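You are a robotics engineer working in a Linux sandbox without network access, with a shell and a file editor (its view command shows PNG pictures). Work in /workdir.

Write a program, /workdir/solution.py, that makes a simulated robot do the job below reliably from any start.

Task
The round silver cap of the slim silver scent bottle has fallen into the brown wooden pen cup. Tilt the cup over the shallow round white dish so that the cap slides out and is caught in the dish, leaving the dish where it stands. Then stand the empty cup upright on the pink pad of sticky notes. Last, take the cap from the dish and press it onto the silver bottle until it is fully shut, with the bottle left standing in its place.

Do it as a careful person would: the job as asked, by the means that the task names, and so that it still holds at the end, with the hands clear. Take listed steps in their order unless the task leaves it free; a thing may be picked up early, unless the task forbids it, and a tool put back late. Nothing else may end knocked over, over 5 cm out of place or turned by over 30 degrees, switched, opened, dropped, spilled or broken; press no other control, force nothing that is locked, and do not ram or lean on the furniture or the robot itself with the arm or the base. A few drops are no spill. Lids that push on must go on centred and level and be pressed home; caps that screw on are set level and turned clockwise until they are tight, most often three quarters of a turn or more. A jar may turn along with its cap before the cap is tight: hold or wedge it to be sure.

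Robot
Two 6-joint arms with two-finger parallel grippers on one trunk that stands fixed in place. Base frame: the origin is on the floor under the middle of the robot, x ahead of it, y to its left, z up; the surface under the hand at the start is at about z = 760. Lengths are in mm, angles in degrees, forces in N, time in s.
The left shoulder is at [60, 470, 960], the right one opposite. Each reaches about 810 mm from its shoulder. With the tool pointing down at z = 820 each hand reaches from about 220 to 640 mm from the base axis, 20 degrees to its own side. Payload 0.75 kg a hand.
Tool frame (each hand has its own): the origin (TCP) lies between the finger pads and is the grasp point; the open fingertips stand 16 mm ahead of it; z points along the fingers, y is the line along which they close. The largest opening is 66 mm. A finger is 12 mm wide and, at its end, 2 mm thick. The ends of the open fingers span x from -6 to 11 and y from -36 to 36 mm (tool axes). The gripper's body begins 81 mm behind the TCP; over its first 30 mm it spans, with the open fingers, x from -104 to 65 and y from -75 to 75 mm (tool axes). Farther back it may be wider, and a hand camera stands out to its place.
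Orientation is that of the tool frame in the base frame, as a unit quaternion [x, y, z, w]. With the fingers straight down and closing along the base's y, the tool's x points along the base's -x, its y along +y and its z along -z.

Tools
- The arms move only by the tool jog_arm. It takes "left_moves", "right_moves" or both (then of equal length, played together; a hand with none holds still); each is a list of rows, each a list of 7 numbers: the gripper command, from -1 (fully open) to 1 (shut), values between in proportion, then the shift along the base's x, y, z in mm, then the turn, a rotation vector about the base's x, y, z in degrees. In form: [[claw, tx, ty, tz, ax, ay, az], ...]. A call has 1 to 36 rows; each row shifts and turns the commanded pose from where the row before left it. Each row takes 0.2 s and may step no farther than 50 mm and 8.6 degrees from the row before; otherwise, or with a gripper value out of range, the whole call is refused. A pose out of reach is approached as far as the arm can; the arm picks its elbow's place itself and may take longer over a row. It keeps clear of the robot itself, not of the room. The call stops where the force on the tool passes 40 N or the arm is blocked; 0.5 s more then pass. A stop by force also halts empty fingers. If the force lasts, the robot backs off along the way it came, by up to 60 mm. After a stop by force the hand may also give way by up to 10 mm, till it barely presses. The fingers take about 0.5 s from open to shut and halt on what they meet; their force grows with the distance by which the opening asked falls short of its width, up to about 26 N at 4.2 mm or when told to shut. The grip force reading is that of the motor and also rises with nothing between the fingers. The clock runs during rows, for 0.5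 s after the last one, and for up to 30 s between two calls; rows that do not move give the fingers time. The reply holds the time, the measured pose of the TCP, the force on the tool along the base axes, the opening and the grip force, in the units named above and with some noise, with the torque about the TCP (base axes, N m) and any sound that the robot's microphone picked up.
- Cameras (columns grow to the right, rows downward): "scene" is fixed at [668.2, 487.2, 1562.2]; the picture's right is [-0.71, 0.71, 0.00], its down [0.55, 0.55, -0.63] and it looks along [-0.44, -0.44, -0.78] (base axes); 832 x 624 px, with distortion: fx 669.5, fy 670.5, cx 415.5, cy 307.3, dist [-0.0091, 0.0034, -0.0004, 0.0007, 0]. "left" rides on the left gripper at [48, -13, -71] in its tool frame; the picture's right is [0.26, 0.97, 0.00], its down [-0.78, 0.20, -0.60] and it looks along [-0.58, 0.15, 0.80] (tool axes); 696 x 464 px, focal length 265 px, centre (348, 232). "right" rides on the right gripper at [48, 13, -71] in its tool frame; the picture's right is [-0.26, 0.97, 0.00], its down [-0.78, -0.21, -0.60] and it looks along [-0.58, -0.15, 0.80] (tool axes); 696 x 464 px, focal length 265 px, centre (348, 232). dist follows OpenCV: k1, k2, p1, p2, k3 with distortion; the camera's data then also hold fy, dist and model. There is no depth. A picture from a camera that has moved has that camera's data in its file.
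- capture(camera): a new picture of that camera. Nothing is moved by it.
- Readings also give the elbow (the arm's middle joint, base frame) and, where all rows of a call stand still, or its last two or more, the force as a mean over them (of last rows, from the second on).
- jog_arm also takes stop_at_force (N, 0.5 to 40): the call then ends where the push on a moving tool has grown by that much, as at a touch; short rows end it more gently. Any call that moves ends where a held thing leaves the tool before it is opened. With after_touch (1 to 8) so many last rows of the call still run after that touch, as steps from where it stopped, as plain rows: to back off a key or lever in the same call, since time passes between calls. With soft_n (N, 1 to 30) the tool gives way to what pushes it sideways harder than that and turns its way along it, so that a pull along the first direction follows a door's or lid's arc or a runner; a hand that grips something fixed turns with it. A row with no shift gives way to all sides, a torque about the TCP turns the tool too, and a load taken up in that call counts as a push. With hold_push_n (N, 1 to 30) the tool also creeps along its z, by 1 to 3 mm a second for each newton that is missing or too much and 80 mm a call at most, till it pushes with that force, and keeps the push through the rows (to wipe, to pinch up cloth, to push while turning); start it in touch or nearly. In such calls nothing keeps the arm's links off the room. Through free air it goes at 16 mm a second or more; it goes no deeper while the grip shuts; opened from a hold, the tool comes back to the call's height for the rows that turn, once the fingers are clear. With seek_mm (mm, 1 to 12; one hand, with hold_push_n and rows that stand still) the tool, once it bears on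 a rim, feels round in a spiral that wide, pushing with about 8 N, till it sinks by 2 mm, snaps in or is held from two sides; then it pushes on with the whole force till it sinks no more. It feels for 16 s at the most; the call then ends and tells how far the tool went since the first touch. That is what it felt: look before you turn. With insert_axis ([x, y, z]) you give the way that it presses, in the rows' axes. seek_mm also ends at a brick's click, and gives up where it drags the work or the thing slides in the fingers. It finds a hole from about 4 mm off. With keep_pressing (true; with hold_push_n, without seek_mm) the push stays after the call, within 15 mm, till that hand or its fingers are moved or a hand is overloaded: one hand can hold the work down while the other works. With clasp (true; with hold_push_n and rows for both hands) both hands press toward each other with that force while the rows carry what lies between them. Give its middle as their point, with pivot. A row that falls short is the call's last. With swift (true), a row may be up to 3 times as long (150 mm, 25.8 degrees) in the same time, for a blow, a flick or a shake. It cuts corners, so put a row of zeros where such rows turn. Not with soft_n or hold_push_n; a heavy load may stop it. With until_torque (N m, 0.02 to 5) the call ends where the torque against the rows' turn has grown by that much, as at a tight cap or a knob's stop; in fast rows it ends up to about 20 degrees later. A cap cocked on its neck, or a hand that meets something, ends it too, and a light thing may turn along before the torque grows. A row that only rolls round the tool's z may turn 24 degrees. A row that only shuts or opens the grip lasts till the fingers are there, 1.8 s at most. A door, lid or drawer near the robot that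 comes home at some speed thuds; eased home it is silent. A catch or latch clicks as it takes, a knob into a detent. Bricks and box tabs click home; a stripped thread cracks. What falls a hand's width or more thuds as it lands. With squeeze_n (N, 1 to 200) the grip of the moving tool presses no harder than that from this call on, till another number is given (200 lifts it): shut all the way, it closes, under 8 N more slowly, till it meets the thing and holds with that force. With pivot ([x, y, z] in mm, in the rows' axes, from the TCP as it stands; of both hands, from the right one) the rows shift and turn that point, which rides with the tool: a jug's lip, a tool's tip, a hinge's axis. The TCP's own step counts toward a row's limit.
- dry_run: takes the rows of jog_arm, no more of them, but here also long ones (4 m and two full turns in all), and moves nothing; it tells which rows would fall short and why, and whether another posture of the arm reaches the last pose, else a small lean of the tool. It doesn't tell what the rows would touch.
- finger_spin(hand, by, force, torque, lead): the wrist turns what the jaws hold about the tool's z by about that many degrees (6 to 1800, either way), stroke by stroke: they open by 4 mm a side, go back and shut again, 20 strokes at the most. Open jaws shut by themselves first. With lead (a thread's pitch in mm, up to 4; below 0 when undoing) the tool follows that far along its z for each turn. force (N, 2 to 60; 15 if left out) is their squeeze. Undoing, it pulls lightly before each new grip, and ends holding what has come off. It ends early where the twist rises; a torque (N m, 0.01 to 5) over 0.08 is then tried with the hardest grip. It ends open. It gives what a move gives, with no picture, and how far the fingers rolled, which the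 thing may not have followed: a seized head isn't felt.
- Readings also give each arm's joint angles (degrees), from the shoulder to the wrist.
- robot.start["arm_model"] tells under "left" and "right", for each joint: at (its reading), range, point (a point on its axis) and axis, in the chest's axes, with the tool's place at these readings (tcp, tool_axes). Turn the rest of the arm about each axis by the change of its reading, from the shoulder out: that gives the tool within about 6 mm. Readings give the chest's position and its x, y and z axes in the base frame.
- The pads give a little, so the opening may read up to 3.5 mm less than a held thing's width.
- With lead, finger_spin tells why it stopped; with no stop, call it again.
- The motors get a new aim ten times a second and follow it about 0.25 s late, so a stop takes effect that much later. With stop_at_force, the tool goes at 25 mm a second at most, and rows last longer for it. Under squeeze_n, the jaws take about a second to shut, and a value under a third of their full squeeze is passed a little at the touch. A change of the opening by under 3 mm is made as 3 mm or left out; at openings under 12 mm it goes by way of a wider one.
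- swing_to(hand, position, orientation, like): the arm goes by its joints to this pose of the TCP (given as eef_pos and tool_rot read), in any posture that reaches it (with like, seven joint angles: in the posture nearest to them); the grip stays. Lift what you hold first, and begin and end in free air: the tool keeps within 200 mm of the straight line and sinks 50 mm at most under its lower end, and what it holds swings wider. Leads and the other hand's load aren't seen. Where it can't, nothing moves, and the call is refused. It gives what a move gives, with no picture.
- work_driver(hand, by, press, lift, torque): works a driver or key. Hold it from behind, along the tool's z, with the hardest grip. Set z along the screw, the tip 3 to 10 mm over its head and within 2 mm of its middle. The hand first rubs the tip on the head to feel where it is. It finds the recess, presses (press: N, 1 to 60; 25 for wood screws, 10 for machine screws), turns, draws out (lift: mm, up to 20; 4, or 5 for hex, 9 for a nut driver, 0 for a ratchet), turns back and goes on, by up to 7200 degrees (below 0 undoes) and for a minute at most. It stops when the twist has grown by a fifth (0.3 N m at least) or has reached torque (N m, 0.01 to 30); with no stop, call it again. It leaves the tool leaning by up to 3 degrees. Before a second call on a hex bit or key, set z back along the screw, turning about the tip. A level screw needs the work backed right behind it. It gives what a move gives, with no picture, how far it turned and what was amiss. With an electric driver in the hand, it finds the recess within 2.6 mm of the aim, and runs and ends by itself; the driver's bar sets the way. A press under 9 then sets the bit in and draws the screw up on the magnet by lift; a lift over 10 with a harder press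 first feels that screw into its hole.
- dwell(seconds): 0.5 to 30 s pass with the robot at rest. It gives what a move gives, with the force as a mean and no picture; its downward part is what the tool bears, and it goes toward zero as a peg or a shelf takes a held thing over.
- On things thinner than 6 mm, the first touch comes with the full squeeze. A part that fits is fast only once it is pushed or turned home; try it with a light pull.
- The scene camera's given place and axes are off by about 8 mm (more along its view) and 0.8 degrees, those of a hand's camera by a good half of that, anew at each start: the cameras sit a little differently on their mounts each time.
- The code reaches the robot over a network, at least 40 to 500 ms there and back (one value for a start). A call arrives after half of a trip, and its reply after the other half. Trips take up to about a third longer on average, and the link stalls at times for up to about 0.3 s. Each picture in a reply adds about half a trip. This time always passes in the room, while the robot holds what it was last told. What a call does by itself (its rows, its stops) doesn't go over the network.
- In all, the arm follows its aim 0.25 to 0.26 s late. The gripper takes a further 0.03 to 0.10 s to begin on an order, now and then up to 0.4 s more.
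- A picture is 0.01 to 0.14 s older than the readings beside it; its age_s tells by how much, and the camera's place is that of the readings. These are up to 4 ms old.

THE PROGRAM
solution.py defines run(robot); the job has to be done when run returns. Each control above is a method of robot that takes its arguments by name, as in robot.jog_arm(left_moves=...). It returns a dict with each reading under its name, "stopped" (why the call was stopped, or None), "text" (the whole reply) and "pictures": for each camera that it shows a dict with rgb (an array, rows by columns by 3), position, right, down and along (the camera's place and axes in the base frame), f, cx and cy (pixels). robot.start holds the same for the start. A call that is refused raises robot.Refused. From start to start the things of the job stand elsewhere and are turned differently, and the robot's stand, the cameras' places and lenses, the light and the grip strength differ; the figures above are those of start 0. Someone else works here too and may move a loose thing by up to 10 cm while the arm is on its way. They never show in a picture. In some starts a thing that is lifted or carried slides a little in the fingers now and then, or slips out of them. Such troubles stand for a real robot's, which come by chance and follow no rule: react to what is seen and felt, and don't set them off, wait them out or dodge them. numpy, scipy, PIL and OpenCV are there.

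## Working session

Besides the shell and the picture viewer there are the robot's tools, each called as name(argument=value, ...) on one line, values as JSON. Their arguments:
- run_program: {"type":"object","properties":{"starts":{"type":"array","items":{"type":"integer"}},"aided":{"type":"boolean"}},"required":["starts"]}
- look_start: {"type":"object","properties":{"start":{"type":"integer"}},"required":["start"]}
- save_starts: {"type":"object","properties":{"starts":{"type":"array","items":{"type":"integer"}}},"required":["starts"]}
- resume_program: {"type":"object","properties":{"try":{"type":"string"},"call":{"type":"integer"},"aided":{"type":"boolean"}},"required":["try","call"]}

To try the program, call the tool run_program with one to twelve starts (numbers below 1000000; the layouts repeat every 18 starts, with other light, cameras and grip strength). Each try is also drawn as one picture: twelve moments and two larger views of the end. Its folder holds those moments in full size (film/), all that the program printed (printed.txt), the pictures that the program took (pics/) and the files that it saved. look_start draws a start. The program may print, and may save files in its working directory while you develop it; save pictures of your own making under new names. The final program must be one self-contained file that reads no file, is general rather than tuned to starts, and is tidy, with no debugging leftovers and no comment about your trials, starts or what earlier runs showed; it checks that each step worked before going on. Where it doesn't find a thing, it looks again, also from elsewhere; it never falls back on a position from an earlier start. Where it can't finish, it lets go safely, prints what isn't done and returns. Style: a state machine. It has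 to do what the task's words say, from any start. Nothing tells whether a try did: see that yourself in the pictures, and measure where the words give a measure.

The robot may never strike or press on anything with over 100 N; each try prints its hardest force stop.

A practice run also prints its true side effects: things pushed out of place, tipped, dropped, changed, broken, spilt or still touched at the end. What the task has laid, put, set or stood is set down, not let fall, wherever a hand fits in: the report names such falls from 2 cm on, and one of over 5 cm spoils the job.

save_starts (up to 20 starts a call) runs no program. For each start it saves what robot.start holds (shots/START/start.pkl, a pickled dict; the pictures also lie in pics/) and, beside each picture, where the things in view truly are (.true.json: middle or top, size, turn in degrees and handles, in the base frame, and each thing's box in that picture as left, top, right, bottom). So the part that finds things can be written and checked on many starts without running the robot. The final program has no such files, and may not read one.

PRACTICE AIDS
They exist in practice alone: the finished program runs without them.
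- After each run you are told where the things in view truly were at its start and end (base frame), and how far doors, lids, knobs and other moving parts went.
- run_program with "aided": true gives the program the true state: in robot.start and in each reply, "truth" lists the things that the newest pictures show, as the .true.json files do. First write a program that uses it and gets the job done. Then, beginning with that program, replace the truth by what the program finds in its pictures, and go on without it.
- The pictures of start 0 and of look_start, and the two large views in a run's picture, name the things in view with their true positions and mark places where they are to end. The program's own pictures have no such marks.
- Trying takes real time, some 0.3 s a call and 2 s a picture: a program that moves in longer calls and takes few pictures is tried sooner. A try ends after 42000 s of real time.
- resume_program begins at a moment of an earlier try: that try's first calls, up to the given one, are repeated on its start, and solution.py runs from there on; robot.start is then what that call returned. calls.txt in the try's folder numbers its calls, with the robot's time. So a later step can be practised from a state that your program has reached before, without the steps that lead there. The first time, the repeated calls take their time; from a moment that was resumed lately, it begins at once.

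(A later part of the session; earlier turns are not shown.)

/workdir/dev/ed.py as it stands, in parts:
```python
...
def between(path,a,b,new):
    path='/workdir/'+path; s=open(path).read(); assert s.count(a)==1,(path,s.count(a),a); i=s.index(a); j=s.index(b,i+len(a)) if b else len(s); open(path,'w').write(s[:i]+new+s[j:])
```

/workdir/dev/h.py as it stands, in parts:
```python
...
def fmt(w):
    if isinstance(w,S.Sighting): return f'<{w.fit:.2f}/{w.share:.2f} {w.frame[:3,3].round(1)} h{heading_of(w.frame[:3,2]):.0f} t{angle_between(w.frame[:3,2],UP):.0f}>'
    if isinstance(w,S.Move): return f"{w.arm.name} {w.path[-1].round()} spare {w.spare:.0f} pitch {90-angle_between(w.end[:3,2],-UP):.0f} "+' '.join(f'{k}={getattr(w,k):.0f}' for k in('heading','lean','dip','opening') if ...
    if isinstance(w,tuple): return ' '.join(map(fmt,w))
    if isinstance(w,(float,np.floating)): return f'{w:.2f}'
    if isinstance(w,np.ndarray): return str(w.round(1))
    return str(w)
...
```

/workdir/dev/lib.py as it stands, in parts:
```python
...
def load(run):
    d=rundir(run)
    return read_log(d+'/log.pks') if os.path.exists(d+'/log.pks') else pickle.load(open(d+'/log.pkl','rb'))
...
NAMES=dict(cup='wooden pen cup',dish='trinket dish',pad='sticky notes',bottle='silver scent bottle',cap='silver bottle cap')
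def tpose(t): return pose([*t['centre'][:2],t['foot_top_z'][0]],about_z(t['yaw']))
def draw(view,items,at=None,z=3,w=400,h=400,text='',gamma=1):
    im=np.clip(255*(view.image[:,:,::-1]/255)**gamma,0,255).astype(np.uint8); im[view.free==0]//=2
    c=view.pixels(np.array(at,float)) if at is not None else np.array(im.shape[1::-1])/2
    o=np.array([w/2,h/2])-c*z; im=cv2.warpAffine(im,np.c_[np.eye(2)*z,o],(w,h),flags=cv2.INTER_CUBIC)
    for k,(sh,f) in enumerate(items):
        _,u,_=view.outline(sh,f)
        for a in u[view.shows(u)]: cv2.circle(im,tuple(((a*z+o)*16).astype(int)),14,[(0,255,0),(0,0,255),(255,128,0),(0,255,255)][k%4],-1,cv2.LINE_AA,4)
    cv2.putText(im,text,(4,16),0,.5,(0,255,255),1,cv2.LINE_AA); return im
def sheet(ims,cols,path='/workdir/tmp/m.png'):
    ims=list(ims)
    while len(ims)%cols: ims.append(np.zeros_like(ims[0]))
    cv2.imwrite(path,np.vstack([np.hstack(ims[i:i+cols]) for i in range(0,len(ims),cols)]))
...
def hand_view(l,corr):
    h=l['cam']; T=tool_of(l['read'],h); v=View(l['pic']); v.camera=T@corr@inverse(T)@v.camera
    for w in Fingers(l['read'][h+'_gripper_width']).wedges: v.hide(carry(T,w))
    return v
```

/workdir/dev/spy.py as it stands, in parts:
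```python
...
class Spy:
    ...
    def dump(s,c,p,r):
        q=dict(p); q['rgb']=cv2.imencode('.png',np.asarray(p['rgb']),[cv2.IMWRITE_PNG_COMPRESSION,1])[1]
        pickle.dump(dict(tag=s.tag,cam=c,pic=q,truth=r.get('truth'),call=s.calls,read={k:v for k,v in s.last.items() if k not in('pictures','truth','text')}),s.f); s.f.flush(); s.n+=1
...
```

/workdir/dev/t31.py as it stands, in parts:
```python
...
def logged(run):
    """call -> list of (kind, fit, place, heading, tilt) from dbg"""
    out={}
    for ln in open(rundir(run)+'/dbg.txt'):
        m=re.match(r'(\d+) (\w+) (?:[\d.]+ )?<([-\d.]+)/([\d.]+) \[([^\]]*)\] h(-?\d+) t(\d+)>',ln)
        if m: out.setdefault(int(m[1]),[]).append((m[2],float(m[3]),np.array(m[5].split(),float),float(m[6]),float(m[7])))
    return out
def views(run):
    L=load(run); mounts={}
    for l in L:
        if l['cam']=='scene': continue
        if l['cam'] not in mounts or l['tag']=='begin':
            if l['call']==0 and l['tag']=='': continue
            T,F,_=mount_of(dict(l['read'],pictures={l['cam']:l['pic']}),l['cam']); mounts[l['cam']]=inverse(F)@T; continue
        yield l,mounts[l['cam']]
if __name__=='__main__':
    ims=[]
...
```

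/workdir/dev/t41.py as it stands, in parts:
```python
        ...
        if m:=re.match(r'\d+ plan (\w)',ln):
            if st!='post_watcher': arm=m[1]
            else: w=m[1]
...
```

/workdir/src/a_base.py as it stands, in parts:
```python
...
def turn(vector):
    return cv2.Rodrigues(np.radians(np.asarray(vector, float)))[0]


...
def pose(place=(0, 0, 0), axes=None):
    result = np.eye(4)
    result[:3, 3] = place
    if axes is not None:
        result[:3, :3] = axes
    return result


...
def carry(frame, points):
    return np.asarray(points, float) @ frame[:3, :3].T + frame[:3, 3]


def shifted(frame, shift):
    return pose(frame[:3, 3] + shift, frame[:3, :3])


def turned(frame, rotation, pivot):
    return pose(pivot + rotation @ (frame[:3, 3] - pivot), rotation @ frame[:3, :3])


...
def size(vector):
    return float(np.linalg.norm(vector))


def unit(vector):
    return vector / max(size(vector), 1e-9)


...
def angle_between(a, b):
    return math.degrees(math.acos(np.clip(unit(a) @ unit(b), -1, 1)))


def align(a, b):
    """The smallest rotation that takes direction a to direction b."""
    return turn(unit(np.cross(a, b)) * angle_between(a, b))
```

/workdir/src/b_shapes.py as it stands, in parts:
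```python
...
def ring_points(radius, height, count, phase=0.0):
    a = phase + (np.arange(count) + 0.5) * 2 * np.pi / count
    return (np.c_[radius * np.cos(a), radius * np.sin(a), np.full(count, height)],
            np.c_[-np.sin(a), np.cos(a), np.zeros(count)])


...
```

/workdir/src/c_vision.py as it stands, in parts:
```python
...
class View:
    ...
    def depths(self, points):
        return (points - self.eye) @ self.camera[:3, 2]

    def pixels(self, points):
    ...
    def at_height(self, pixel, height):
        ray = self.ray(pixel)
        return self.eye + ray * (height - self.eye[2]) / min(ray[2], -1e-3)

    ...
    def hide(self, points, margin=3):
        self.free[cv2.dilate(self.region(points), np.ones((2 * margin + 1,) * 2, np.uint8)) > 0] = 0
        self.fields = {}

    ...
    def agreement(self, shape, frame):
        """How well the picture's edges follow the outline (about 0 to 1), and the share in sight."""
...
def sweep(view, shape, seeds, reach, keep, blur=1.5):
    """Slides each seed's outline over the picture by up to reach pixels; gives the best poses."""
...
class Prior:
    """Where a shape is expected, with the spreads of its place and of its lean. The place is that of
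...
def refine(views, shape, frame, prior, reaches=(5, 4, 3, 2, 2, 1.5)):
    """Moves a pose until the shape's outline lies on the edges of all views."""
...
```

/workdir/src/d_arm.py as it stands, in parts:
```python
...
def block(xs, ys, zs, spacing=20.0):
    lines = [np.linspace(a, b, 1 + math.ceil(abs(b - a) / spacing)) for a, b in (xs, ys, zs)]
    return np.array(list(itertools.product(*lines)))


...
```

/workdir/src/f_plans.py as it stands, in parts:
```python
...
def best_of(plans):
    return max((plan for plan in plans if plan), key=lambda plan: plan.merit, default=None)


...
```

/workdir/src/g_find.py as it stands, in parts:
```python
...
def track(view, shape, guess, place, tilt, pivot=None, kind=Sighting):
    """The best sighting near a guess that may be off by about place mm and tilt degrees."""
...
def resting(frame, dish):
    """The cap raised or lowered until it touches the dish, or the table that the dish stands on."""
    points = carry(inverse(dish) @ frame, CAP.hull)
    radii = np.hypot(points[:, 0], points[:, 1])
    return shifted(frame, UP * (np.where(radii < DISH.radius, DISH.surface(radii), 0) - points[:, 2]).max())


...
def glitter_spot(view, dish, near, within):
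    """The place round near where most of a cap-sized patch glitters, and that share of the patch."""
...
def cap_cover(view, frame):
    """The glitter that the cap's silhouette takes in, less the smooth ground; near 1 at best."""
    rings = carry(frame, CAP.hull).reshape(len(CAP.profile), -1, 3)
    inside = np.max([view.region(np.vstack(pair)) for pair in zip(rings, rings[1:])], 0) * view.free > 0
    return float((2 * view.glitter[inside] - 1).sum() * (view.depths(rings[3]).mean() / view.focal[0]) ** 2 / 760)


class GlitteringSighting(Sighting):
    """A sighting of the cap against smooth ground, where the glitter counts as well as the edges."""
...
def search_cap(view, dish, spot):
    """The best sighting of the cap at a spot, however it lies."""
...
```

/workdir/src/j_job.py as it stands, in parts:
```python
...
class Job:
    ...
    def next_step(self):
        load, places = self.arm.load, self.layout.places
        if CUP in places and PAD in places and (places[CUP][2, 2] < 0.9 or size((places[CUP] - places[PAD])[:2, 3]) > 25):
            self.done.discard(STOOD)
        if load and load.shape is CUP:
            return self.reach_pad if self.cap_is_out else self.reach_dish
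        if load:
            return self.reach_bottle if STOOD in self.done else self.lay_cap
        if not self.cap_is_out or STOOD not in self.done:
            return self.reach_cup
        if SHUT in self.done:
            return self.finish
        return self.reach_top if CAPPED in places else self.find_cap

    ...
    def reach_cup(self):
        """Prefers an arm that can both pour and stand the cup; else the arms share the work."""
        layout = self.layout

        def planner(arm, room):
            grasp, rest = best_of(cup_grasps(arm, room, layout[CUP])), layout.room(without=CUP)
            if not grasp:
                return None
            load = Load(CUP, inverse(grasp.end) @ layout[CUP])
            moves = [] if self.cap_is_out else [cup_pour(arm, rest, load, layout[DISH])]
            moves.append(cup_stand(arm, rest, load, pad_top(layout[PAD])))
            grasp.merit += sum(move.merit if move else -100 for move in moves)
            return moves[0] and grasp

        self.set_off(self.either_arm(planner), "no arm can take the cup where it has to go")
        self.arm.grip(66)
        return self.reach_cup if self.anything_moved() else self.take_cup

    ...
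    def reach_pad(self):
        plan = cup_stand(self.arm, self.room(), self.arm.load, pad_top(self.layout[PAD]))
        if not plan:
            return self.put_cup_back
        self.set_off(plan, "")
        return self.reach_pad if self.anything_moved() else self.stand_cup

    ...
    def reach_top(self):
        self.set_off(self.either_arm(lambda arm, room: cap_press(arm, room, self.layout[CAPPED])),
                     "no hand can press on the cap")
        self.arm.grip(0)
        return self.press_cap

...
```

View /workdir/tmp/m.png

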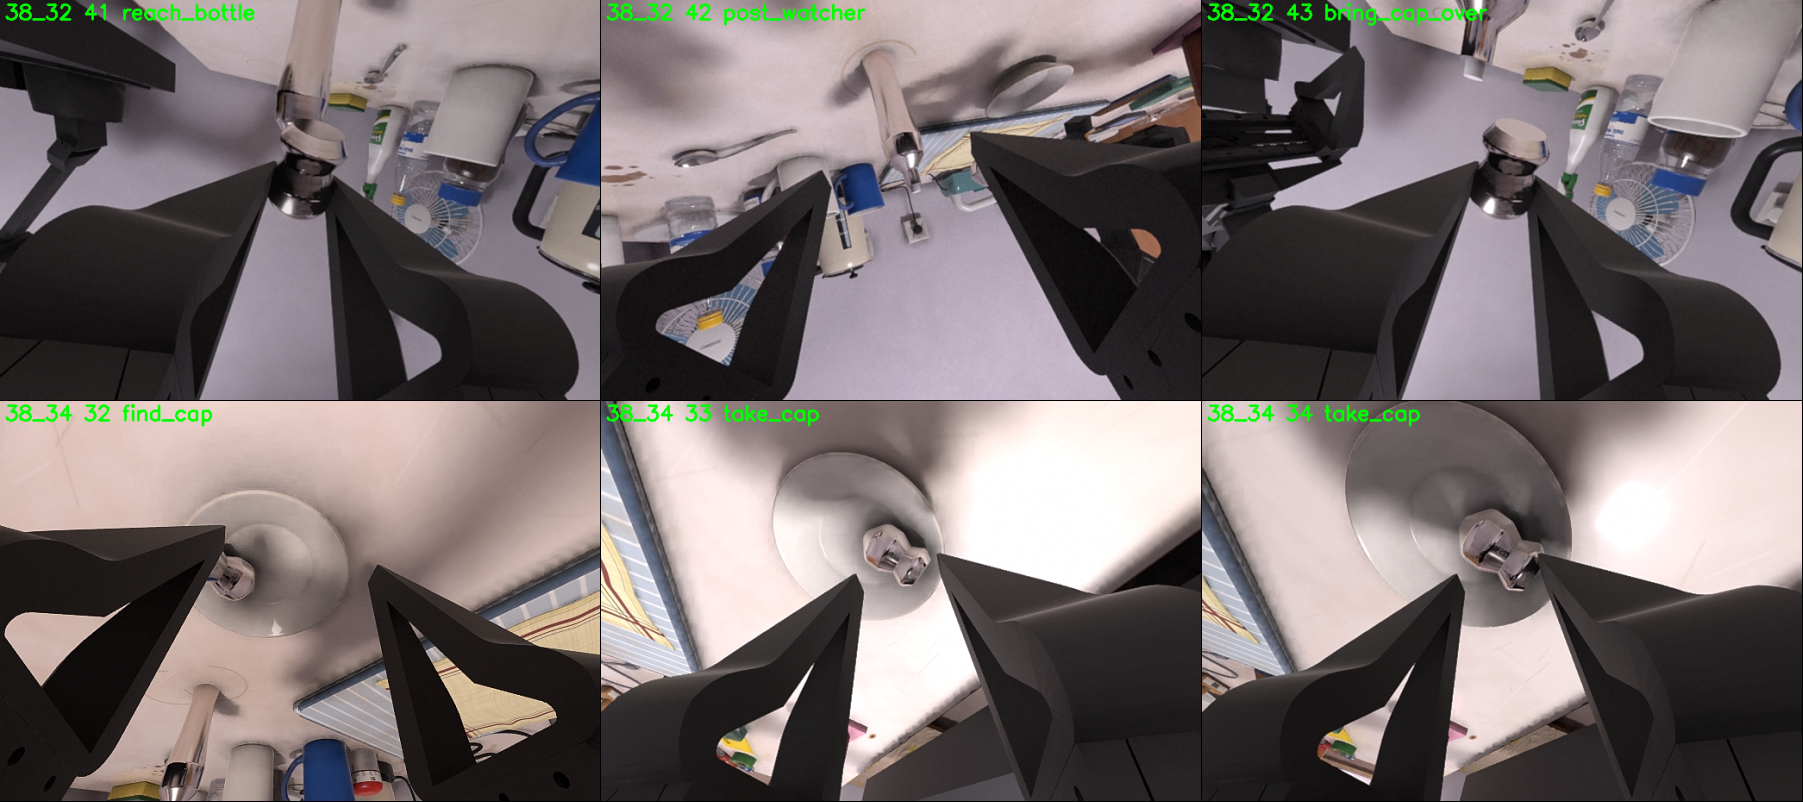

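```bash
cd /workdir/dev; cat t35.py; cat > t43.py <<'E'
from t31 import *
import h
ims=[]
for l,m in views('38_34'):
    if l['call'] in(91,94):
        v=hand_view(l,m); T={t['name']:t for t in l['truth']}; print(T[NAMES['cap']])
        d=track(v,DISH,tpose(T[NAMES['dish']]),15,2); print('dish',h.fmt(d))
        spot,g=glitter_spot(v,d.frame,d.frame[:3,3],42); print(spot,g)
        s=search_cap(v,d.frame,spot); print(h.fmt(s),s.merit)
        best=[]
        for hd in range(0,360,15):
            for p in range(-60,61,15):
                ax=aim(hd,p); f=pose(spot-ax@CAP.middle,ax); q=track(v,CAP,f,4,8,kind=GlitteringSighting); best.append(q)
        best.sort(key=lambda q:-q.merit)
        for q in best[:3]: print('  ',h.fmt(q),round(q.merit,2),carry(q.frame,CAP.middle))
        ims+=[draw(v,[(CAP,q.frame)],spot,4,400,400,f'{q.fit:.2f}') for q in(s,best[0])]
for l,m in views('38_32'):
    if l['call']==122:
        v=hand_view(l,m); T={t['name']:t for t in l['truth']}; b=tpose(T[NAMES['bottle']]); print(b[:3,3])
        r=[track(v,BOTTLE,shifted(b,s),6,3) for s in block((-36,36),(-36,36),(-10,10),12)]; r.sort(key=lambda q:-q.merit)
        for q in r[:5]: print(h.fmt(q))
        f=pose([435.3,-97.2,763.7],aim(31,8-90))
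        ims+=[draw(v,[(BOTTLE,q)],b[:3,3]+UP*70,2,400,400) for q in(f,r[0].frame)]
sheet(ims,3)
E
python3 t43.py
```

```text
from t31 import *
for run in sys.argv[1:]:
    prev=None
    for l,m in views(run):
        first=l['tag']!=prev; prev=l['tag']
        if not(l['tag'] in('find_cap','search_table') or (l['tag']=='take_cap' and first)): continue
        T={t['name']:t for t in l['truth'] or []}; c=T.get(NAMES['cap']); d=T.get(NAMES['dish'])
        if not c or not d: continue
        v=hand_view(l,m); sd=track(v,DISH,pose([*d['centre'][:2],TABLE]),10,2); dish=pose(sd.frame[:3,3],align(UP,sd.frame[:3,2]))
        near=np.array(c['centre'])-[*d['centre'][:2],TABLE]+dish[:3,3]
        spot,g=glitter_spot(v,dish,near,20); F=search_cap(v,dish,spot); b=F[0]
        o=next((f for f in F if angle_between(f.frame[:3,2],b.frame[:3,2])>35),None); ray=carry(b.frame,CAP.middle)-v.eye
        ht=lambda s:f"h{heading_of(s.frame[:3,2]):.0f} t{angle_between(s.frame[:3,2],UP):.0f}"
        print(run,l['call'],l['tag'][:4],l['cam'][0],f"g{g:.2f} el{angle_between(ray,UP)-90:.0f} ax{angle_between(ray,b.frame[:3,2]):.0f} | {b.fit:.2f} {b.merit:.2f} {ht(b)} e{size((carry(b.frame,CAP.middle)-near)[:2]):.0f} |",o and f"{o.fit:.2f} {o.merit:.2f} {ht(o)}",f"| t{c['tilt']} y{c['yaw']:.0f}")
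{'name': 'silver bottle cap', 'centre': [333.0, 34.0, 785.0], 'size': [25.0, 25.0, 38.0], 'yaw': 47.0, 'tilt': 105, 'foot_top_z': [765.0, 804.0]}
dish <0.92/0.83 [359.7  43.8 760.3] h99 t1>
[337.66  31.76 781.32] 0.9171304702758789
<0.49/1.00 [321.1  36.9 779. ] h-20 t69> 1.4705221340629515
   <0.68/1.00 [319.5  31.2 790.2] h-2 t103> 1.68 [338.53  30.44 785.64]
   <0.53/1.00 [321.6  38.  776.5] h-21 t69> 1.52 [338.75  31.56 783.52]
   <0.48/1.00 [320.9  32.4 787.2] h4 t116> 1.5 [338.52  33.45 778.55]
{'name': 'silver bottle cap', 'centre': [335.0, 36.0, 784.0], 'size': [25.0, 25.0, 38.0], 'yaw': 57.0, 'tilt': 101, 'foot_top_z': [764.0, 803.0]}
dish <0.89/0.79 [358.4  44.4 760.9] h119 t2>
[338.36  38.38 781.89] 0.9165644645690918
<0.54/0.93 [319.7  36.  785.3] h-6 t96> 1.4074351290624194
   <0.60/0.93 [319.5  35.3 786.7] h-5 t97> 1.46 [338.9   33.59 784.21]
   <0.54/0.93 [319.8  36.2 785. ] h-6 t96> 1.41 [339.16  34.19 783.03]
   <0.53/0.94 [319.6  34.7 785.9] h-3 t96> 1.4 [339.05  33.58 783.73]
[ 424. -116.  760.]
<0.56/1.00 [ 422.5 -105.8  772.6] h108 t5>
<0.56/1.00 [ 422.3 -105.7  772.7] h109 t5>
<0.56/1.00 [ 422.3 -105.7  772.7] h110 t5>
<0.55/1.00 [ 422.2 -105.7  772.7] h111 t5>
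<0.55/1.00 [ 422.2 -105.6  772.7] h111 t4>
```

View /workdir/tmp/m.png

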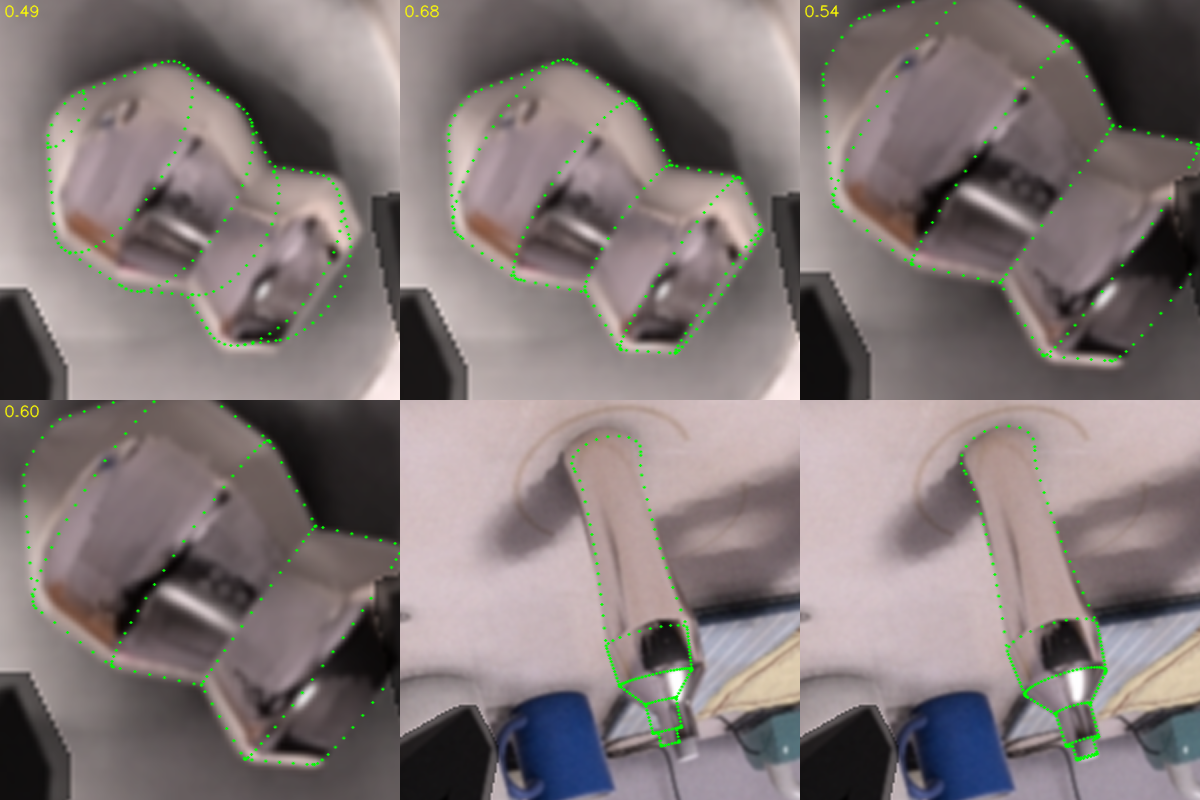

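```bash
cd /workdir/dev; cat t38.py; cat > mkset.py <<'E'
"""Collects first looks with an exhaustive best fit: tmp/set.pkl"""
from t31 import *
from multiprocessing import Pool
KIND={'take_cup':(CUP,'cup'),'stand_cup':(PAD,'pad'),'reach_bottle':(BOTTLE,'bottle'),'post_watcher':(BOTTLE,'bottle'),'press_cap':(CAPPED,'bottle'),'find_cap':(DISH,'dish')}
def view_of(l,m,lg):
    v=hand_view(l,m)
    for e in lg:
        if e[0]=='load':
            sh=CUP if l['tag']=='stand_cup' else CAP; v.hide(carry(pose(e[2],aim(e[3],e[4]-90)),ring_hull(sh)),4 if sh is CUP else 2)
    return v
def ring_hull(sh): return np.vstack([ring_points(r,z,12)[0] for r,z in sh.profile])
def one(run):
    out=[]; lg=logged(run); prev=None; cnt={}
    for l,m in views(run):
        first=(l['tag'],l['cam'])!=prev; prev=(l['tag'],l['cam'])
        if l['tag'] not in KIND or not first or l['call'] not in lg: continue
        cnt[l['tag']]=cnt.get(l['tag'],0)+1
        if cnt[l['tag']]>2: continue
        sh,n=KIND[l['tag']]; T={t['name']:t for t in l['truth'] or []}
        if NAMES[n] not in T: continue
        v=view_of(l,m,lg[l['call']]); t=tpose(T[NAMES[n]]); t[2,3]=TABLE
        r=[track(v,sh,shifted(t,s),6,5) for s in block((-30,30),(-30,30),(-10,10),12)]; r.sort(key=lambda q:-q.merit); b=r[0]
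        for _ in range(2):
            mid=carry(b.frame,sh.middle); b=max([b]+[track(v,sh,turned(b.frame,turn(a),mid),3,3) for a in((4,0,0),(-4,0,0),(0,4,0),(0,-4,0))],key=lambda q:q.merit)
        got=[e for e in lg[l['call']] if e[0]!='load'][0]
        l=dict(l); l['pic']=dict(l['pic'],rgb=cv2.imencode('.png',l['pic']['rgb'])[1])
        out.append(dict(run=run,l=l,m=m,lg=lg[l['call']],truth=t,best=b.frame,fit=b.fit,merit=b.merit,got=got[1]))
        print(run,l['call'],l['tag'],f"got {got[1]:.2f} best {b.fit:.2f}/{b.share:.2f}",(b.frame-t)[:3,3].round(),round(angle_between(b.frame[:3,2],UP)),flush=True)
    return out
if __name__=='__main__':
    runs=[d.split('/')[-1].replace('start','') for d in sorted(glob.glob('/workdir/runs/03[6-8]_*'))]
    with Pool(2) as p: R=sum(p.map(one,runs),[])
    pickle.dump(R,open('/workdir/tmp/set.pkl','wb'))
E
export OMP_NUM_THREADS=1 OPENBLAS_NUM_THREADS=1; time python3 mkset.py > ../tmp/mkset.txt; awk '{split($7,a,"/"); if (a[1]-$5>0.08) print}' ../tmp/mkset.txt; wc -l ../tmp/mkset.txt
```

```text
from t37 import *
PV=dict(bottle=UP*NECK,post=UP*NECK,capped=UP*CAPPED.height)
evaluate(lambda v,k,sh,g:track(v,sh,g,17,2.5,PV.get(k)),kinds=('cup','bottle'),n=2)
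036_0 50 stand_cup got 0.76 best 1.22/0.46 [-28. -20.  11.] 4
036_8 130 press_cap got 0.75 best 0.85/1.00 [ 3. -9.  1.] 2
036_0 131 press_cap got 0.70 best 0.81/1.00 [-3.  6. -1.] 1
036_6 48 stand_cup got 0.97 best 1.12/0.16 [-20. -15.  -1.] 1
036_6 84 post_watcher got 0.49 best 0.61/1.00 [ 4. -0.  4.] 5
037_17 11 take_cup got 0.81 best 1.19/0.88 [15.  7.  5.] 4
036_6 125 press_cap got 0.71 best 0.84/0.99 [-1.  3.  1.] 1
037_17 50 stand_cup got 0.55 best 1.18/0.36 [ 2. 10. -0.] 4
037_17 66 find_cap got 0.55 best 0.80/0.92 [-1.  5.  3.] 4
037_17 105 find_cap got 0.72 best 0.89/0.75 [1. 6. 2.] 3
037_3 53 stand_cup got 1.10 best 1.25/0.28 [ 1.  3. -5.] 2
038_25 99 post_watcher got 0.46 best 0.56/1.00 [13.  3. 13.] 4
038_32 122 post_watcher got 0.33 best 0.57/1.00 [-1. 10. 13.] 5
038_34 49 stand_cup got 0.73 best 1.23/0.34 [16.  2.  8.] 3
113 ../tmp/mkset.txt
real	5m49.888s
user	11m4.658s
sys	0m0.791s
```

```bash
cd /workdir/dev; cat > t44.py <<'E'
from mkset import *
R=pickle.load(open('/workdir/tmp/set.pkl','rb'))
R=[r for r in R if not(r['l']['tag']=='stand_cup' and r['run'][:3]=='036')]
PV={'reach_bottle':UP*NECK,'press_cap':UP*CAPPED.height}
def polish(view,shape,seen,place,tilt,kind=Sighting,rounds=3):
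    for _ in range(rounds):
        middle=carry(seen.frame,shape.middle); ray=unit(middle-view.eye)
        seeds=[turned(seen.frame,turn(axis*tilt),middle) for axis in (*seen.frame[:3,:2].T,*-seen.frame[:3,:2].T)]
        seeds+=[shifted(seen.frame,ray*d*place) for d in(-2,-1,1,2)]
        best=max((track(view,shape,seed,3,tilt,None,kind) for seed in seeds),key=lambda e:e.merit)
        if best.merit<seen.merit+.02: break
        seen=best
    return seen
def A(v,sh,g,pv): return track(v,sh,g,17,2.2,pv)
def B(v,sh,g,pv): return polish(v,sh,track(v,sh,g,17,2.2,pv),6,3)
def C(v,sh,g,pv): return polish(v,sh,track(v,sh,g,17,4,pv),6,3)
def job(a):
    k,r=a; l=dict(r['l']); l['pic']=dict(l['pic'],rgb=cv2.imdecode(l['pic']['rgb'],1)); v=view_of(l,r['m'],r['lg']); sh=KIND[l['tag']][0]
    rng=np.random.default_rng(k); g=shifted(r['truth'],[*rng.normal(0,9,2),0]); out=[]
    for f in FS:
        t=time.time(); s=f(v,sh,g,PV.get(l['tag'])); out.append((r['merit']-s.merit,size(carry(s.frame,sh.middle)-carry(r['best'],sh.middle)),time.time()-t))
    return out
def evaluate(fs):
    global FS; FS=fs
    with Pool(2) as p: O=np.array(p.map(job,list(enumerate(R))))
    for j,f in enumerate(fs):
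        print(f.__name__,'time',O[:,j,2].mean().round(2),'bad',[(r['run'],r['l']['tag'][:7],round(o[0],2),round(o[1])) for r,o in zip(R,O[:,j]) if o[0]>.06 or o[1]>7])
if __name__=='__main__': evaluate([A,B,C])
E
export OMP_NUM_THREADS=1 OPENBLAS_NUM_THREADS=1; time python3 t44.py
```

```text
A time 1.34 bad [('037_12', 'stand_c', np.float64(0.0), 22), ('038_19', 'stand_c', np.float64(-0.0), 7), ('038_27', 'stand_c', np.float64(0.05), 16), ('038_32', 'reach_b', np.float64(0.22), 42), ('038_32', 'press_c', np.float64(0.04), 30), ('038_34', 'stand_c', np.float64(0.05), 8)]
B time 1.72 bad [('037_12', 'stand_c', np.float64(0.0), 22), ('038_19', 'stand_c', np.float64(-0.0), 7), ('038_27', 'stand_c', np.float64(-0.01), 8), ('038_32', 'reach_b', np.float64(0.22), 42), ('038_32', 'press_c', np.float64(0.04), 30)]
C time 1.73 bad [('037_12', 'stand_c', np.float64(0.01), 34), ('038_25', 'reach_b', np.float64(0.02), 15), ('038_27', 'stand_c', np.float64(-0.01), 11), ('038_32', 'reach_b', np.float64(0.14), 45), ('038_32', 'press_c', np.float64(0.04), 29)]
real	4m24.042s
user	8m41.487s
sys	0m0.690s
```

```bash
cd /workdir/dev; cat > t45.py <<'E'
from t44 import *
ims=[]
for k,r in enumerate(R):
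    if (r['run'],r['l']['tag'][:7]) in [('037_12', 'stand_c'),('038_19', 'stand_c'),('038_27', 'stand_c'),('038_32', 'reach_b'),('038_34', 'stand_c'),('037_17', 'stand_c')]:
        l=dict(r['l']); l['pic']=dict(l['pic'],rgb=cv2.imdecode(l['pic']['rgb'],1)); v=view_of(l,r['m'],r['lg']); sh=KIND[l['tag']][0]
        rng=np.random.default_rng(k); g=shifted(r['truth'],[*rng.normal(0,9,2),0]); s=A(v,sh,g,PV.get(l['tag']))
        print(r['run'],(r['best']-r['truth'])[:3,3],(s.frame-r['truth'])[:3,3],r['fit'],s.fit,s.share)
        ims.append(draw(v,[(sh,r['best']),(sh,s.frame)],None,.85,600,400,r['run']))
sheet(ims[:6],3)
E
python3 t45.py
```

```text
037_12 [30.74  1.75  1.45] [8.89 3.93 2.08] 1.1454455215362451 1.1450556697270573 0.15151515151515152
037_17 [ 2.42  9.77 -0.28] [ 2.29  9.51 -0.34] 1.1780659075571138 1.177744717000504 0.36363636363636365
038_19 [-20.22   6.23  12.3 ] [-23.15  11.2    7.84] 1.1072260060872452 1.0939655355527385 0.5423728813559322
038_27 [-8.77 28.85  5.31] [-17.37  15.59   9.89] 1.123124400380042 1.0551273673325539 0.4322033898305085
038_32 [18.61  2.84  1.59] [ -8.77  25.82 -11.17] 0.7397473511557429 0.25757936242553386 0.8131313131313131
038_34 [16.28  2.01  7.53] [14.6  -2.72  1.78] 1.2258841214730778 1.1235333769018805 0.35353535353535354
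```

View /workdir/tmp/m.png

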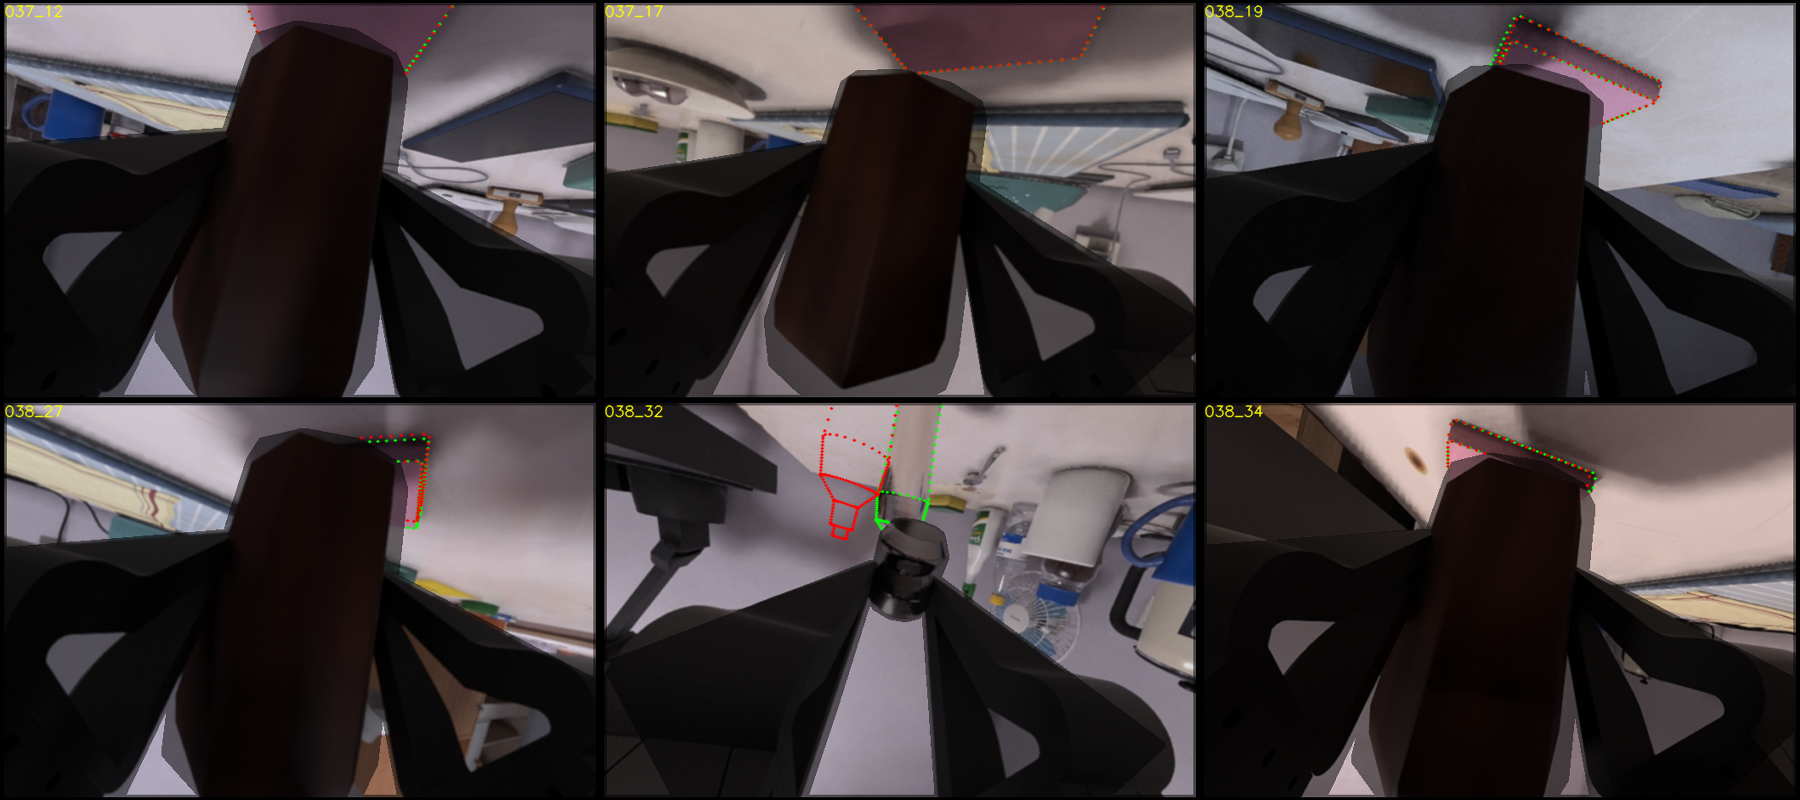

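```bash
cd /workdir; for d in runs/03[5-8]_*; do awk -v d=${d:5} '/^-- /{st=$2} / plan /{if(st=="reach_bottle"){for(i=1;i<=NF;i++) if($i=="pitch") p=$(i+1)}} / cross /{c++} / post /{po=$3} / hooked /{printf "%s p%s cross%d %s %s\n", d,p,c,po,$0; c=0} / level /{lv=$0} / capped /{if(lv){print "      ",lv; sub(/.*\|/,""); print "       ->",$0; lv=""}}' $d/dbg.txt; done | sed 's/  */ /g' | cut -c1-150 | paste -sd' ' | sed 's/ 03/\n03/g'
```

```text
035_start10 p12 cross4 <0.56/1.00 118 hooked [-2.6 4.3 -5.5] [-0.2 0.4 0. ] | [ 1. -3. 112.] t17 b1
035_start10 p11 cross4 <0.61/1.00 164 hooked [-0.5 2. 1. ] [-0.2 0.4 0. ] | [ 2. -4. 119.] t16 b0
035_start10 p11 cross3 <0.61/1.00 192 hooked [0.8 2.6 0.8] [-0.8 1.8 0. ] | [ 2. -3. 119.] t14 b0
035_start10 p11 cross3 <0.61/1.00 220 hooked [ 3.5 -3.3 -5.2] [ 0.5 -1.1 0. ] | [ 2. -4. 113.] t16 b0
036_start0 p26 cross3 <0.59/1.00 117 hooked [-2.2 0.7 -6.4] [0. 0. 0.] | [ 3. -2. 111.] t17 b1  121 level [ -2.5 -0.2 -10.3] | [ -1. -2. 113.] t1 b2  -> [ 0. 0. 108.] t0 b0
036_start2 p25 cross3 <0.69/0.98 262 hooked [ 2.7 -0.7 1.6] [0. 0. 0.] | [ 10. -4. 116.] t20 b2
036_start2 p26 cross5 <0.64/1.00 312 hooked [1.9 0.8 8.1] [-0.9 1. 0. ] | [ 6. -4. 126.] t18 b0
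036_start6 p0 cross0 <0.49/1.00 110 hooked [-1.5 -0.1 -7. ] [0. 0. 0.] | [ 3. -4. 112.] t15 b1  114 level [ -1.6 -1.4 -10.4] | [ -1. -1. 109.] t1 b2  -> [ 0. 0. 108.] t0 b0
036_start8 p-0 cross2 <0.63/1.00 113 hooked [ 0.2 -0.8 -4.3] [0. 0. 0.] | [ 3. -4. 114.] t13 b0  119 level [-0.7 -1.4 -9.4] | [ 1. 1. 111.] t3 b0  -> [ 0. 0. 108.] t0 b0
037_start11 p0 cross1 <0.52/1.00 118 hooked [ 0.1 -2.2 -6. ] [0. 0. 0.] | [ 3. 4. 113.] t17 b1  122 level [ 0.2 -1.5 -9.8] | [ 0. 0. 110.] t1 b0  -> [ 0. 0. 108.] t0 b0
037_start12 p13 cross3 <0.59/1.00 126 hooked [-0.7 -2. -6.4] [0. 0. 0.] | [ 2. 3. 111.] t18 b1  130 level [-0.7 -1.5 -8.9] | [ -1. 1. 109.] t2 b2  -> [ 0. 0. 108.] t0 b0
037_start17 p-0 cross3 <0.56/1.00 159 hooked [-2.5 1. -6.5] [0. 0. 0.] | [ 2. -3. 113.] t15 b1  163 level [ -2.2 1. -11.9] | [ -3. -1. 107.] t1 b3  -> [ 0. 0. 108.] t0 b0
037_start2 p0 cross0 <0.50/1.00 171 hooked [-2.4 3. -7.8] [0. 0. 0.] | [ 4. -3. 111.] t17 b0  176 level [ -2.9 2.8 -11.1] | [ 2. 1. 108.] t2 b2  -> [ 0. 0. 108.] t0 b0
037_start3 p-0 cross3 <0.53/1.00 148 hooked [-0.8 -1.3 -5.8] [0. 0. 0.] | [ 4. 1. 113.] t17 b0  152 level [-0.1 -0.9 -8.2] | [ 1. -1. 111.] t0 b1  -> [ 0. 0. 108.] t0 b0
038_start19 p15 cross3 <0.65/1.00 116 hooked [-0.1 2.4 -5.6] [0. 0. 0.] | [ -2. -5. 111.] t20 b1  123 level [ 0.2 1.7 -8.4] | [ -3. -2. 105.] t5 b4  -> [ 0. 0. 107.] t0 b0
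038_start22 p26 cross3 <0.68/1.00 122 hooked [-0.1 -1.8 -5.3] [0. 0. 0.] | [ 3. 5. 111.] t20 b1  126 level [ 1.2 -1.6 -8.4] | [ 0. 2. 108.] t4 b1  -> [ 0. 0. 108.] t0 b0
038_start25 p10 cross0 <0.46/1.00 123 hooked [ 0.1 -0. -2.5] [0. 0. 0.] | [ 5. -4. 116.] t15 b0
038_start25 p11 cross0 <0.32/1.00 157 hooked [ 4.6 -1.1 -3.1] [ 1.1 -0.6 0. ] | [ 5. -4. 116.] t15 b0  163 level [ 4.3 -1.4 -7.8] | [ 3. -3. 111.] t19 b3  -> [ 0. 0. 108.] t0 b0
038_start27 p20 cross3 <0.52/1.00 119 hooked [-0.2 -1.8 -6.1] [0. 0. 0.] | [ 2. 4. 111.] t20 b1  123 level [-0.2 -1.3 -8.5] | [ 0. 2. 112.] t3 b0  -> [ 0. 0. 108.] t0 b0
038_start31 p1 cross3 <0.57/1.00 118 hooked [-0.2 0.9 -6.1] [0. 0. 0.] | [ 1. -3. 112.] t14 b0  122 level [-0.2 0.6 -9.4] | [ 0. 1. 110.] t1 b1  -> [ 0. 0. 108.] t0 b0
038_start32 p1 cross0 <0.33/1.00 150 hooked [-0.5 0.8 -3. ] [0. 0. 0.] | [ 0. -8. 116.] t16 b0  154 level [ 0.1 0.5 -3.9] | [ 0. -4. 118.] t1 b0  -> [ 0. -11. 111.] t34 b0
038_start33 p25 cross3 <0.69/1.00 145 hooked [ 1. -0.8 4.9] [0. 0. 0.] | [ 7. -4. 123.] t19 b0
038_start33 p25 cross4 <0.67/1.00 182 hooked [-1.5 0.8 -6.2] [ 1.1 -0.7 0. ] | [ 4. -2. 111.] t19 b0  186 level [-1.3 1. -9.3] | [ 1. -1. 110.] t3 b0  -> [ 0. 0. 108.] t0 b0
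```

```bash
cd /workdir/dev; cat > mkcap.py <<'E'
from t31 import *
from multiprocessing import Pool
def one(run):
    out=[]; prev=None
    for l,m in views(run):
        first=l['tag']!=prev; prev=l['tag']
        if not(l['tag'] in('find_cap','search_table') or (l['tag']=='take_cap' and first)): continue
        T={t['name']:t for t in l['truth'] or []}; c=T.get(NAMES['cap']); d=T.get(NAMES['dish'])
        if not c or not d: continue
        v=hand_view(l,m); sd=track(v,DISH,pose([*d['centre'][:2],TABLE]),10,2); dish=pose(sd.frame[:3,3],align(UP,sd.frame[:3,2]))
        near=np.array(c['centre'])-[*d['centre'][:2],TABLE]+dish[:3,3]
        spot,g=glitter_spot(v,dish,near,20); s=search_cap(v,dish,spot)
        mid=v.at_height(v.pixels(spot),near[2])
        B=[track(v,CAP,pose(mid-ax@CAP.middle,ax),4,8,kind=GlitteringSighting) for ax in [aim(hd,c['tilt']-90) for hd in range(0,360,10 if 20<c['tilt']<160 else 180)]]
        b=max(B,key=lambda q:q.merit)
        print(run,l['call'],l['tag'][:4],f"{s.fit:.2f} {s.merit:.2f} sh{s.share:.2f} | {b.fit:.2f} {b.merit:.2f} d{angle_between(s.frame[:3,2],b.frame[:3,2]):.0f} t{c['tilt']}",flush=True)
        l=dict(l); l['pic']=dict(l['pic'],rgb=cv2.imencode('.png',l['pic']['rgb'])[1])
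        out.append(dict(run=run,l=l,m=m,dish=dish,spot=spot,best=b.frame,merit=b.merit,fit=b.fit))
    return out
if __name__=='__main__':
    runs=[d.split('/')[-1].replace('start','') for d in sorted(glob.glob('/workdir/runs/03[5-8]_*'))]
    with Pool(2) as p: R=sum(p.map(one,runs),[])
    pickle.dump(R,open('/workdir/tmp/capset.pkl','wb'))
E
export OMP_NUM_THREADS=1 OPENBLAS_NUM_THREADS=1; time python3 mkcap.py | paste - - 
```

```text
035_10 62 find 0.50 1.42 sh1.00 | 0.50 1.42 d0 t99	036_0 64 find 0.53 1.54 sh1.00 | 0.55 1.55 d2 t90
035_10 65 take 0.59 1.55 sh1.00 | 0.65 1.62 d2 t99	036_0 67 take 0.54 1.61 sh1.00 | 0.54 1.61 d0 t90
035_2 73 find 0.96 1.86 sh1.00 | 0.96 1.87 d0 t112	036_2 68 find 0.53 1.47 sh1.00 | 0.53 1.47 d0 t90
036_2 73 take 0.50 0.89 sh0.88 | 0.67 0.97 d34 t90	035_2 76 take 1.04 1.83 sh1.00 | 1.04 1.84 d0 t112
035_2 103 find 0.69 1.51 sh1.00 | 0.69 1.51 d0 t90	036_2 79 find 0.68 1.35 sh0.80 | 0.69 1.36 d0 t90
035_2 106 take 0.89 1.69 sh1.00 | 0.89 1.69 d0 t90	036_2 82 take 0.72 1.38 sh1.00 | 0.72 1.38 d1 t90
035_2 148 find 0.69 1.54 sh1.00 | 0.69 1.54 d0 t90	036_2 116 find 0.54 1.31 sh1.00 | 0.54 1.31 d0 t90
035_2 151 take 0.99 1.78 sh1.00 | 0.99 1.78 d0 t90	036_2 119 take 0.65 1.35 sh1.00 | 0.65 1.35 d0 t90
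035_2 190 find 0.65 1.47 sh1.00 | 0.66 1.47 d0 t90	036_2 130 find 0.56 1.32 sh1.00 | 0.59 1.36 d5 t90
035_2 193 take 0.96 1.70 sh1.00 | 0.96 1.70 d0 t90	036_2 135 take 0.52 1.52 sh1.00 | 0.59 1.58 d1 t90
036_2 178 find 0.84 1.33 sh0.67 | 0.83 1.31 d2 t180	036_2 182 take 1.05 1.47 sh1.00 | 1.05 1.47 d0 t180
035_2 218 find 0.69 1.49 sh1.00 | 0.69 1.50 d0 t90	036_2 219 find 0.63 1.44 sh1.00 | 0.63 1.44 d0 t90
035_2 221 take 0.95 1.71 sh1.00 | 0.95 1.71 d0 t90	036_2 224 take 0.49 1.55 sh1.00 | 0.35 1.43 d3 t90
035_2 248 find 0.66 1.46 sh1.00 | 0.67 1.46 d0 t90	036_6 60 find 0.77 1.70 sh1.00 | 0.77 1.70 d0 t90
035_2 251 take 0.97 1.78 sh1.00 | 0.97 1.78 d0 t90	036_6 63 take 0.73 1.59 sh1.00 | 0.73 1.59 d0 t90
035_2 281 find 0.69 1.49 sh1.00 | 0.69 1.50 d1 t90	035_2 284 take 0.93 1.69 sh1.00 | 0.93 1.69 d0 t90
036_8 64 find 0.68 1.68 sh1.00 | 0.68 1.68 d0 t90	035_2 313 find 0.70 1.54 sh1.00 | 0.70 1.53 d0 t90
036_8 67 take 0.58 1.62 sh1.00 | 0.58 1.62 d0 t90	035_2 316 take 0.97 1.77 sh1.00 | 0.97 1.77 d0 t90
037_11 64 find 0.82 1.80 sh1.00 | 0.82 1.80 d0 t91	035_2 347 find 0.68 1.50 sh1.00 | 0.70 1.52 d2 t90
037_11 67 take 0.64 1.60 sh1.00 | 0.64 1.60 d0 t91	035_2 350 take 0.98 1.77 sh1.00 | 0.98 1.77 d0 t90
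037_12 67 find 0.47 1.51 sh1.00 | 0.47 1.51 d0 t114	035_6 65 find 0.61 1.58 sh1.00 | 0.61 1.58 d0 t90
037_12 73 take 0.53 1.45 sh1.00 | 0.43 1.41 d2 t114	035_6 68 take 0.69 1.62 sh1.00 | 0.69 1.62 d0 t90
035_6 235 find 0.00 0.00 sh0.00 | 0.00 0.00 d180 t180	035_6 239 sear 0.59 1.19 sh1.00 | 0.85 1.37 d176 t180
037_17 66 find 0.56 1.40 sh1.00 | 0.56 1.41 d0 t90	035_6 242 take 0.87 1.65 sh1.00 | 0.87 1.65 d0 t180
035_6 254 find 0.19 0.08 sh0.40 | 0.11 -0.22 d115 t180	035_6 258 sear 0.82 1.35 sh1.00 | 0.84 1.38 d1 t180
037_17 72 find 0.53 1.41 sh1.00 | 0.54 1.41 d0 t90	035_6 261 take 0.85 1.60 sh1.00 | 0.85 1.60 d0 t180
035_6 273 find 0.11 0.14 sh0.55 | 0.00 -0.29 d90 t180	035_6 277 sear 0.77 1.29 sh1.00 | 0.78 1.29 d0 t180
035_6 280 take 0.92 1.43 sh1.00 | 0.92 1.43 d0 t180	037_17 76 take 0.79 1.35 sh1.00 | 0.79 1.35 d0 t90
035_6 306 find 0.72 1.31 sh0.76 | 0.72 1.31 d0 t90	037_17 105 find 0.54 1.44 sh1.00 | 0.54 1.44 d0 t90
035_6 310 take 0.54 1.42 sh1.00 | 0.54 1.42 d0 t90	037_17 108 take 0.86 1.71 sh1.00 | 0.86 1.70 d0 t90
037_3 67 find 0.76 1.55 sh1.00 | 0.76 1.55 d0 t180	037_3 70 take 0.84 1.58 sh1.00 | 0.81 1.56 d2 t180
037_2 73 find 0.86 1.69 sh1.00 | 0.85 1.69 d0 t104	037_3 99 find 0.82 1.74 sh0.98 | 0.82 1.74 d0 t90
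037_2 77 take 0.80 1.48 sh1.00 | 0.87 1.54 d2 t104	037_3 103 take 0.84 1.72 sh1.00 | 0.84 1.72 d0 t90
037_2 116 find 0.47 1.45 sh1.00 | 0.47 1.45 d0 t90	038_19 66 find 0.76 1.52 sh1.00 | 0.76 1.52 d0 t90
037_2 119 take 0.65 1.59 sh1.00 | 0.66 1.59 d0 t90	038_19 69 take 0.51 1.39 sh1.00 | 0.44 1.33 d2 t90
038_25 64 find 0.61 1.62 sh1.00 | 0.62 1.62 d1 t90	038_22 67 find 0.65 1.61 sh1.00 | 0.65 1.62 d1 t91
038_25 67 take 0.62 1.60 sh1.00 | 0.62 1.60 d0 t90	038_22 72 take 0.53 1.67 sh1.00 | 0.55 1.69 d1 t91
038_27 62 find 0.51 1.45 sh1.00 | 0.50 1.45 d30 t90	038_31 64 find 0.51 1.18 sh1.00 | 0.52 1.19 d0 t89
038_27 67 take 0.63 1.53 sh1.00 | 0.41 1.25 d11 t90	038_31 67 take 0.63 1.23 sh1.00 | 0.34 0.94 d159 t89
038_34 87 find 0.59 1.30 sh0.93 | 0.81 1.26 d133 t105	038_32 63 find 0.89 1.42 sh1.00 | 0.89 1.42 d0 t180
038_32 67 take 1.05 1.34 sh1.00 | 1.05 1.34 d0 t180	038_34 91 take 0.50 1.50 sh1.00 | 0.68 1.69 d3 t105
038_32 96 find 0.78 1.60 sh1.00 | 0.78 1.60 d0 t90	038_32 99 take 0.68 1.52 sh1.00 | 0.68 1.52 d0 t90
038_33 66 find 0.59 1.40 sh1.00 | 0.59 1.40 d0 t90	038_33 69 take 0.82 1.69 sh1.00 | 0.83 1.69 d0 t90
038_33 101 find 0.75 1.50 sh0.92 | 0.76 1.50 d1 t91	038_33 104 take 0.39 1.19 sh1.00 | 0.30 1.03 d166 t91
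real	2m10.556s
user	4m1.737s
sys	0m0.727s
```

```bash
cd /workdir/dev; cp -r ../src ../old/src4; cat > e1.py <<'E'
from ed import *
# ---- finding
between('src/g_find.py','def search_cap(view, dish, spot):','# ---------------------------------------------------------------- what stands where' if False else '    return max(found, key=lambda sighting: sighting.merit, default=None)\n','''def search_cap(view, dish, spot):
    """The best sighting of the cap at a spot, however it lies."""
    lies = [aim(0, -90), aim(0, 90)] + [aim(heading, pitch) for pitch in (0, 25, -25) for heading in range(0, 360, 15)]
    reach = int(9 * view.focal[0] / view.depths(spot))

    def lowered(frame):
        middle = carry(frame, CAP.middle)
        return shifted(frame, view.at_height(view.pixels(middle), carry(resting(frame, dish), CAP.middle)[2]) - middle)

    seeds = sweep(view, CAP, [lowered(pose(spot - axes @ CAP.middle, axes)) for axes in lies], reach, 150, 1.2)
    seeds = sorted(seeds, key=lambda seed: -view.agreement(CAP, seed)[0] - cap_cover(view, seed))[:20]
    seeds = [lowered(seed) for seed in [*seeds, *map(reversed_cap, seeds[:8])]]
    found = [GlitteringSighting(view, CAP, refine([view], CAP, seed, Prior(seed, [6, 6, 3], 12))) for seed in seeds]
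    found.sort(key=lambda sighting: -sighting.merit)
    return best_of(polish(view, CAP, sighting, 18, GlitteringSighting) for sighting in found[:2])
''')
E
cat ed.py
```

```text
def sub(path,a,b):
    path='/workdir/'+path; s=open(path).read(); assert s.count(a)==1,(path,s.count(a),a); open(path,'w').write(s.replace(a,b))
def between(path,a,b,new):
    path='/workdir/'+path; s=open(path).read(); assert s.count(a)==1,(path,s.count(a),a); i=s.index(a); j=s.index(b,i+len(a)) if b else len(s); open(path,'w').write(s[:i]+new+s[j:])
```

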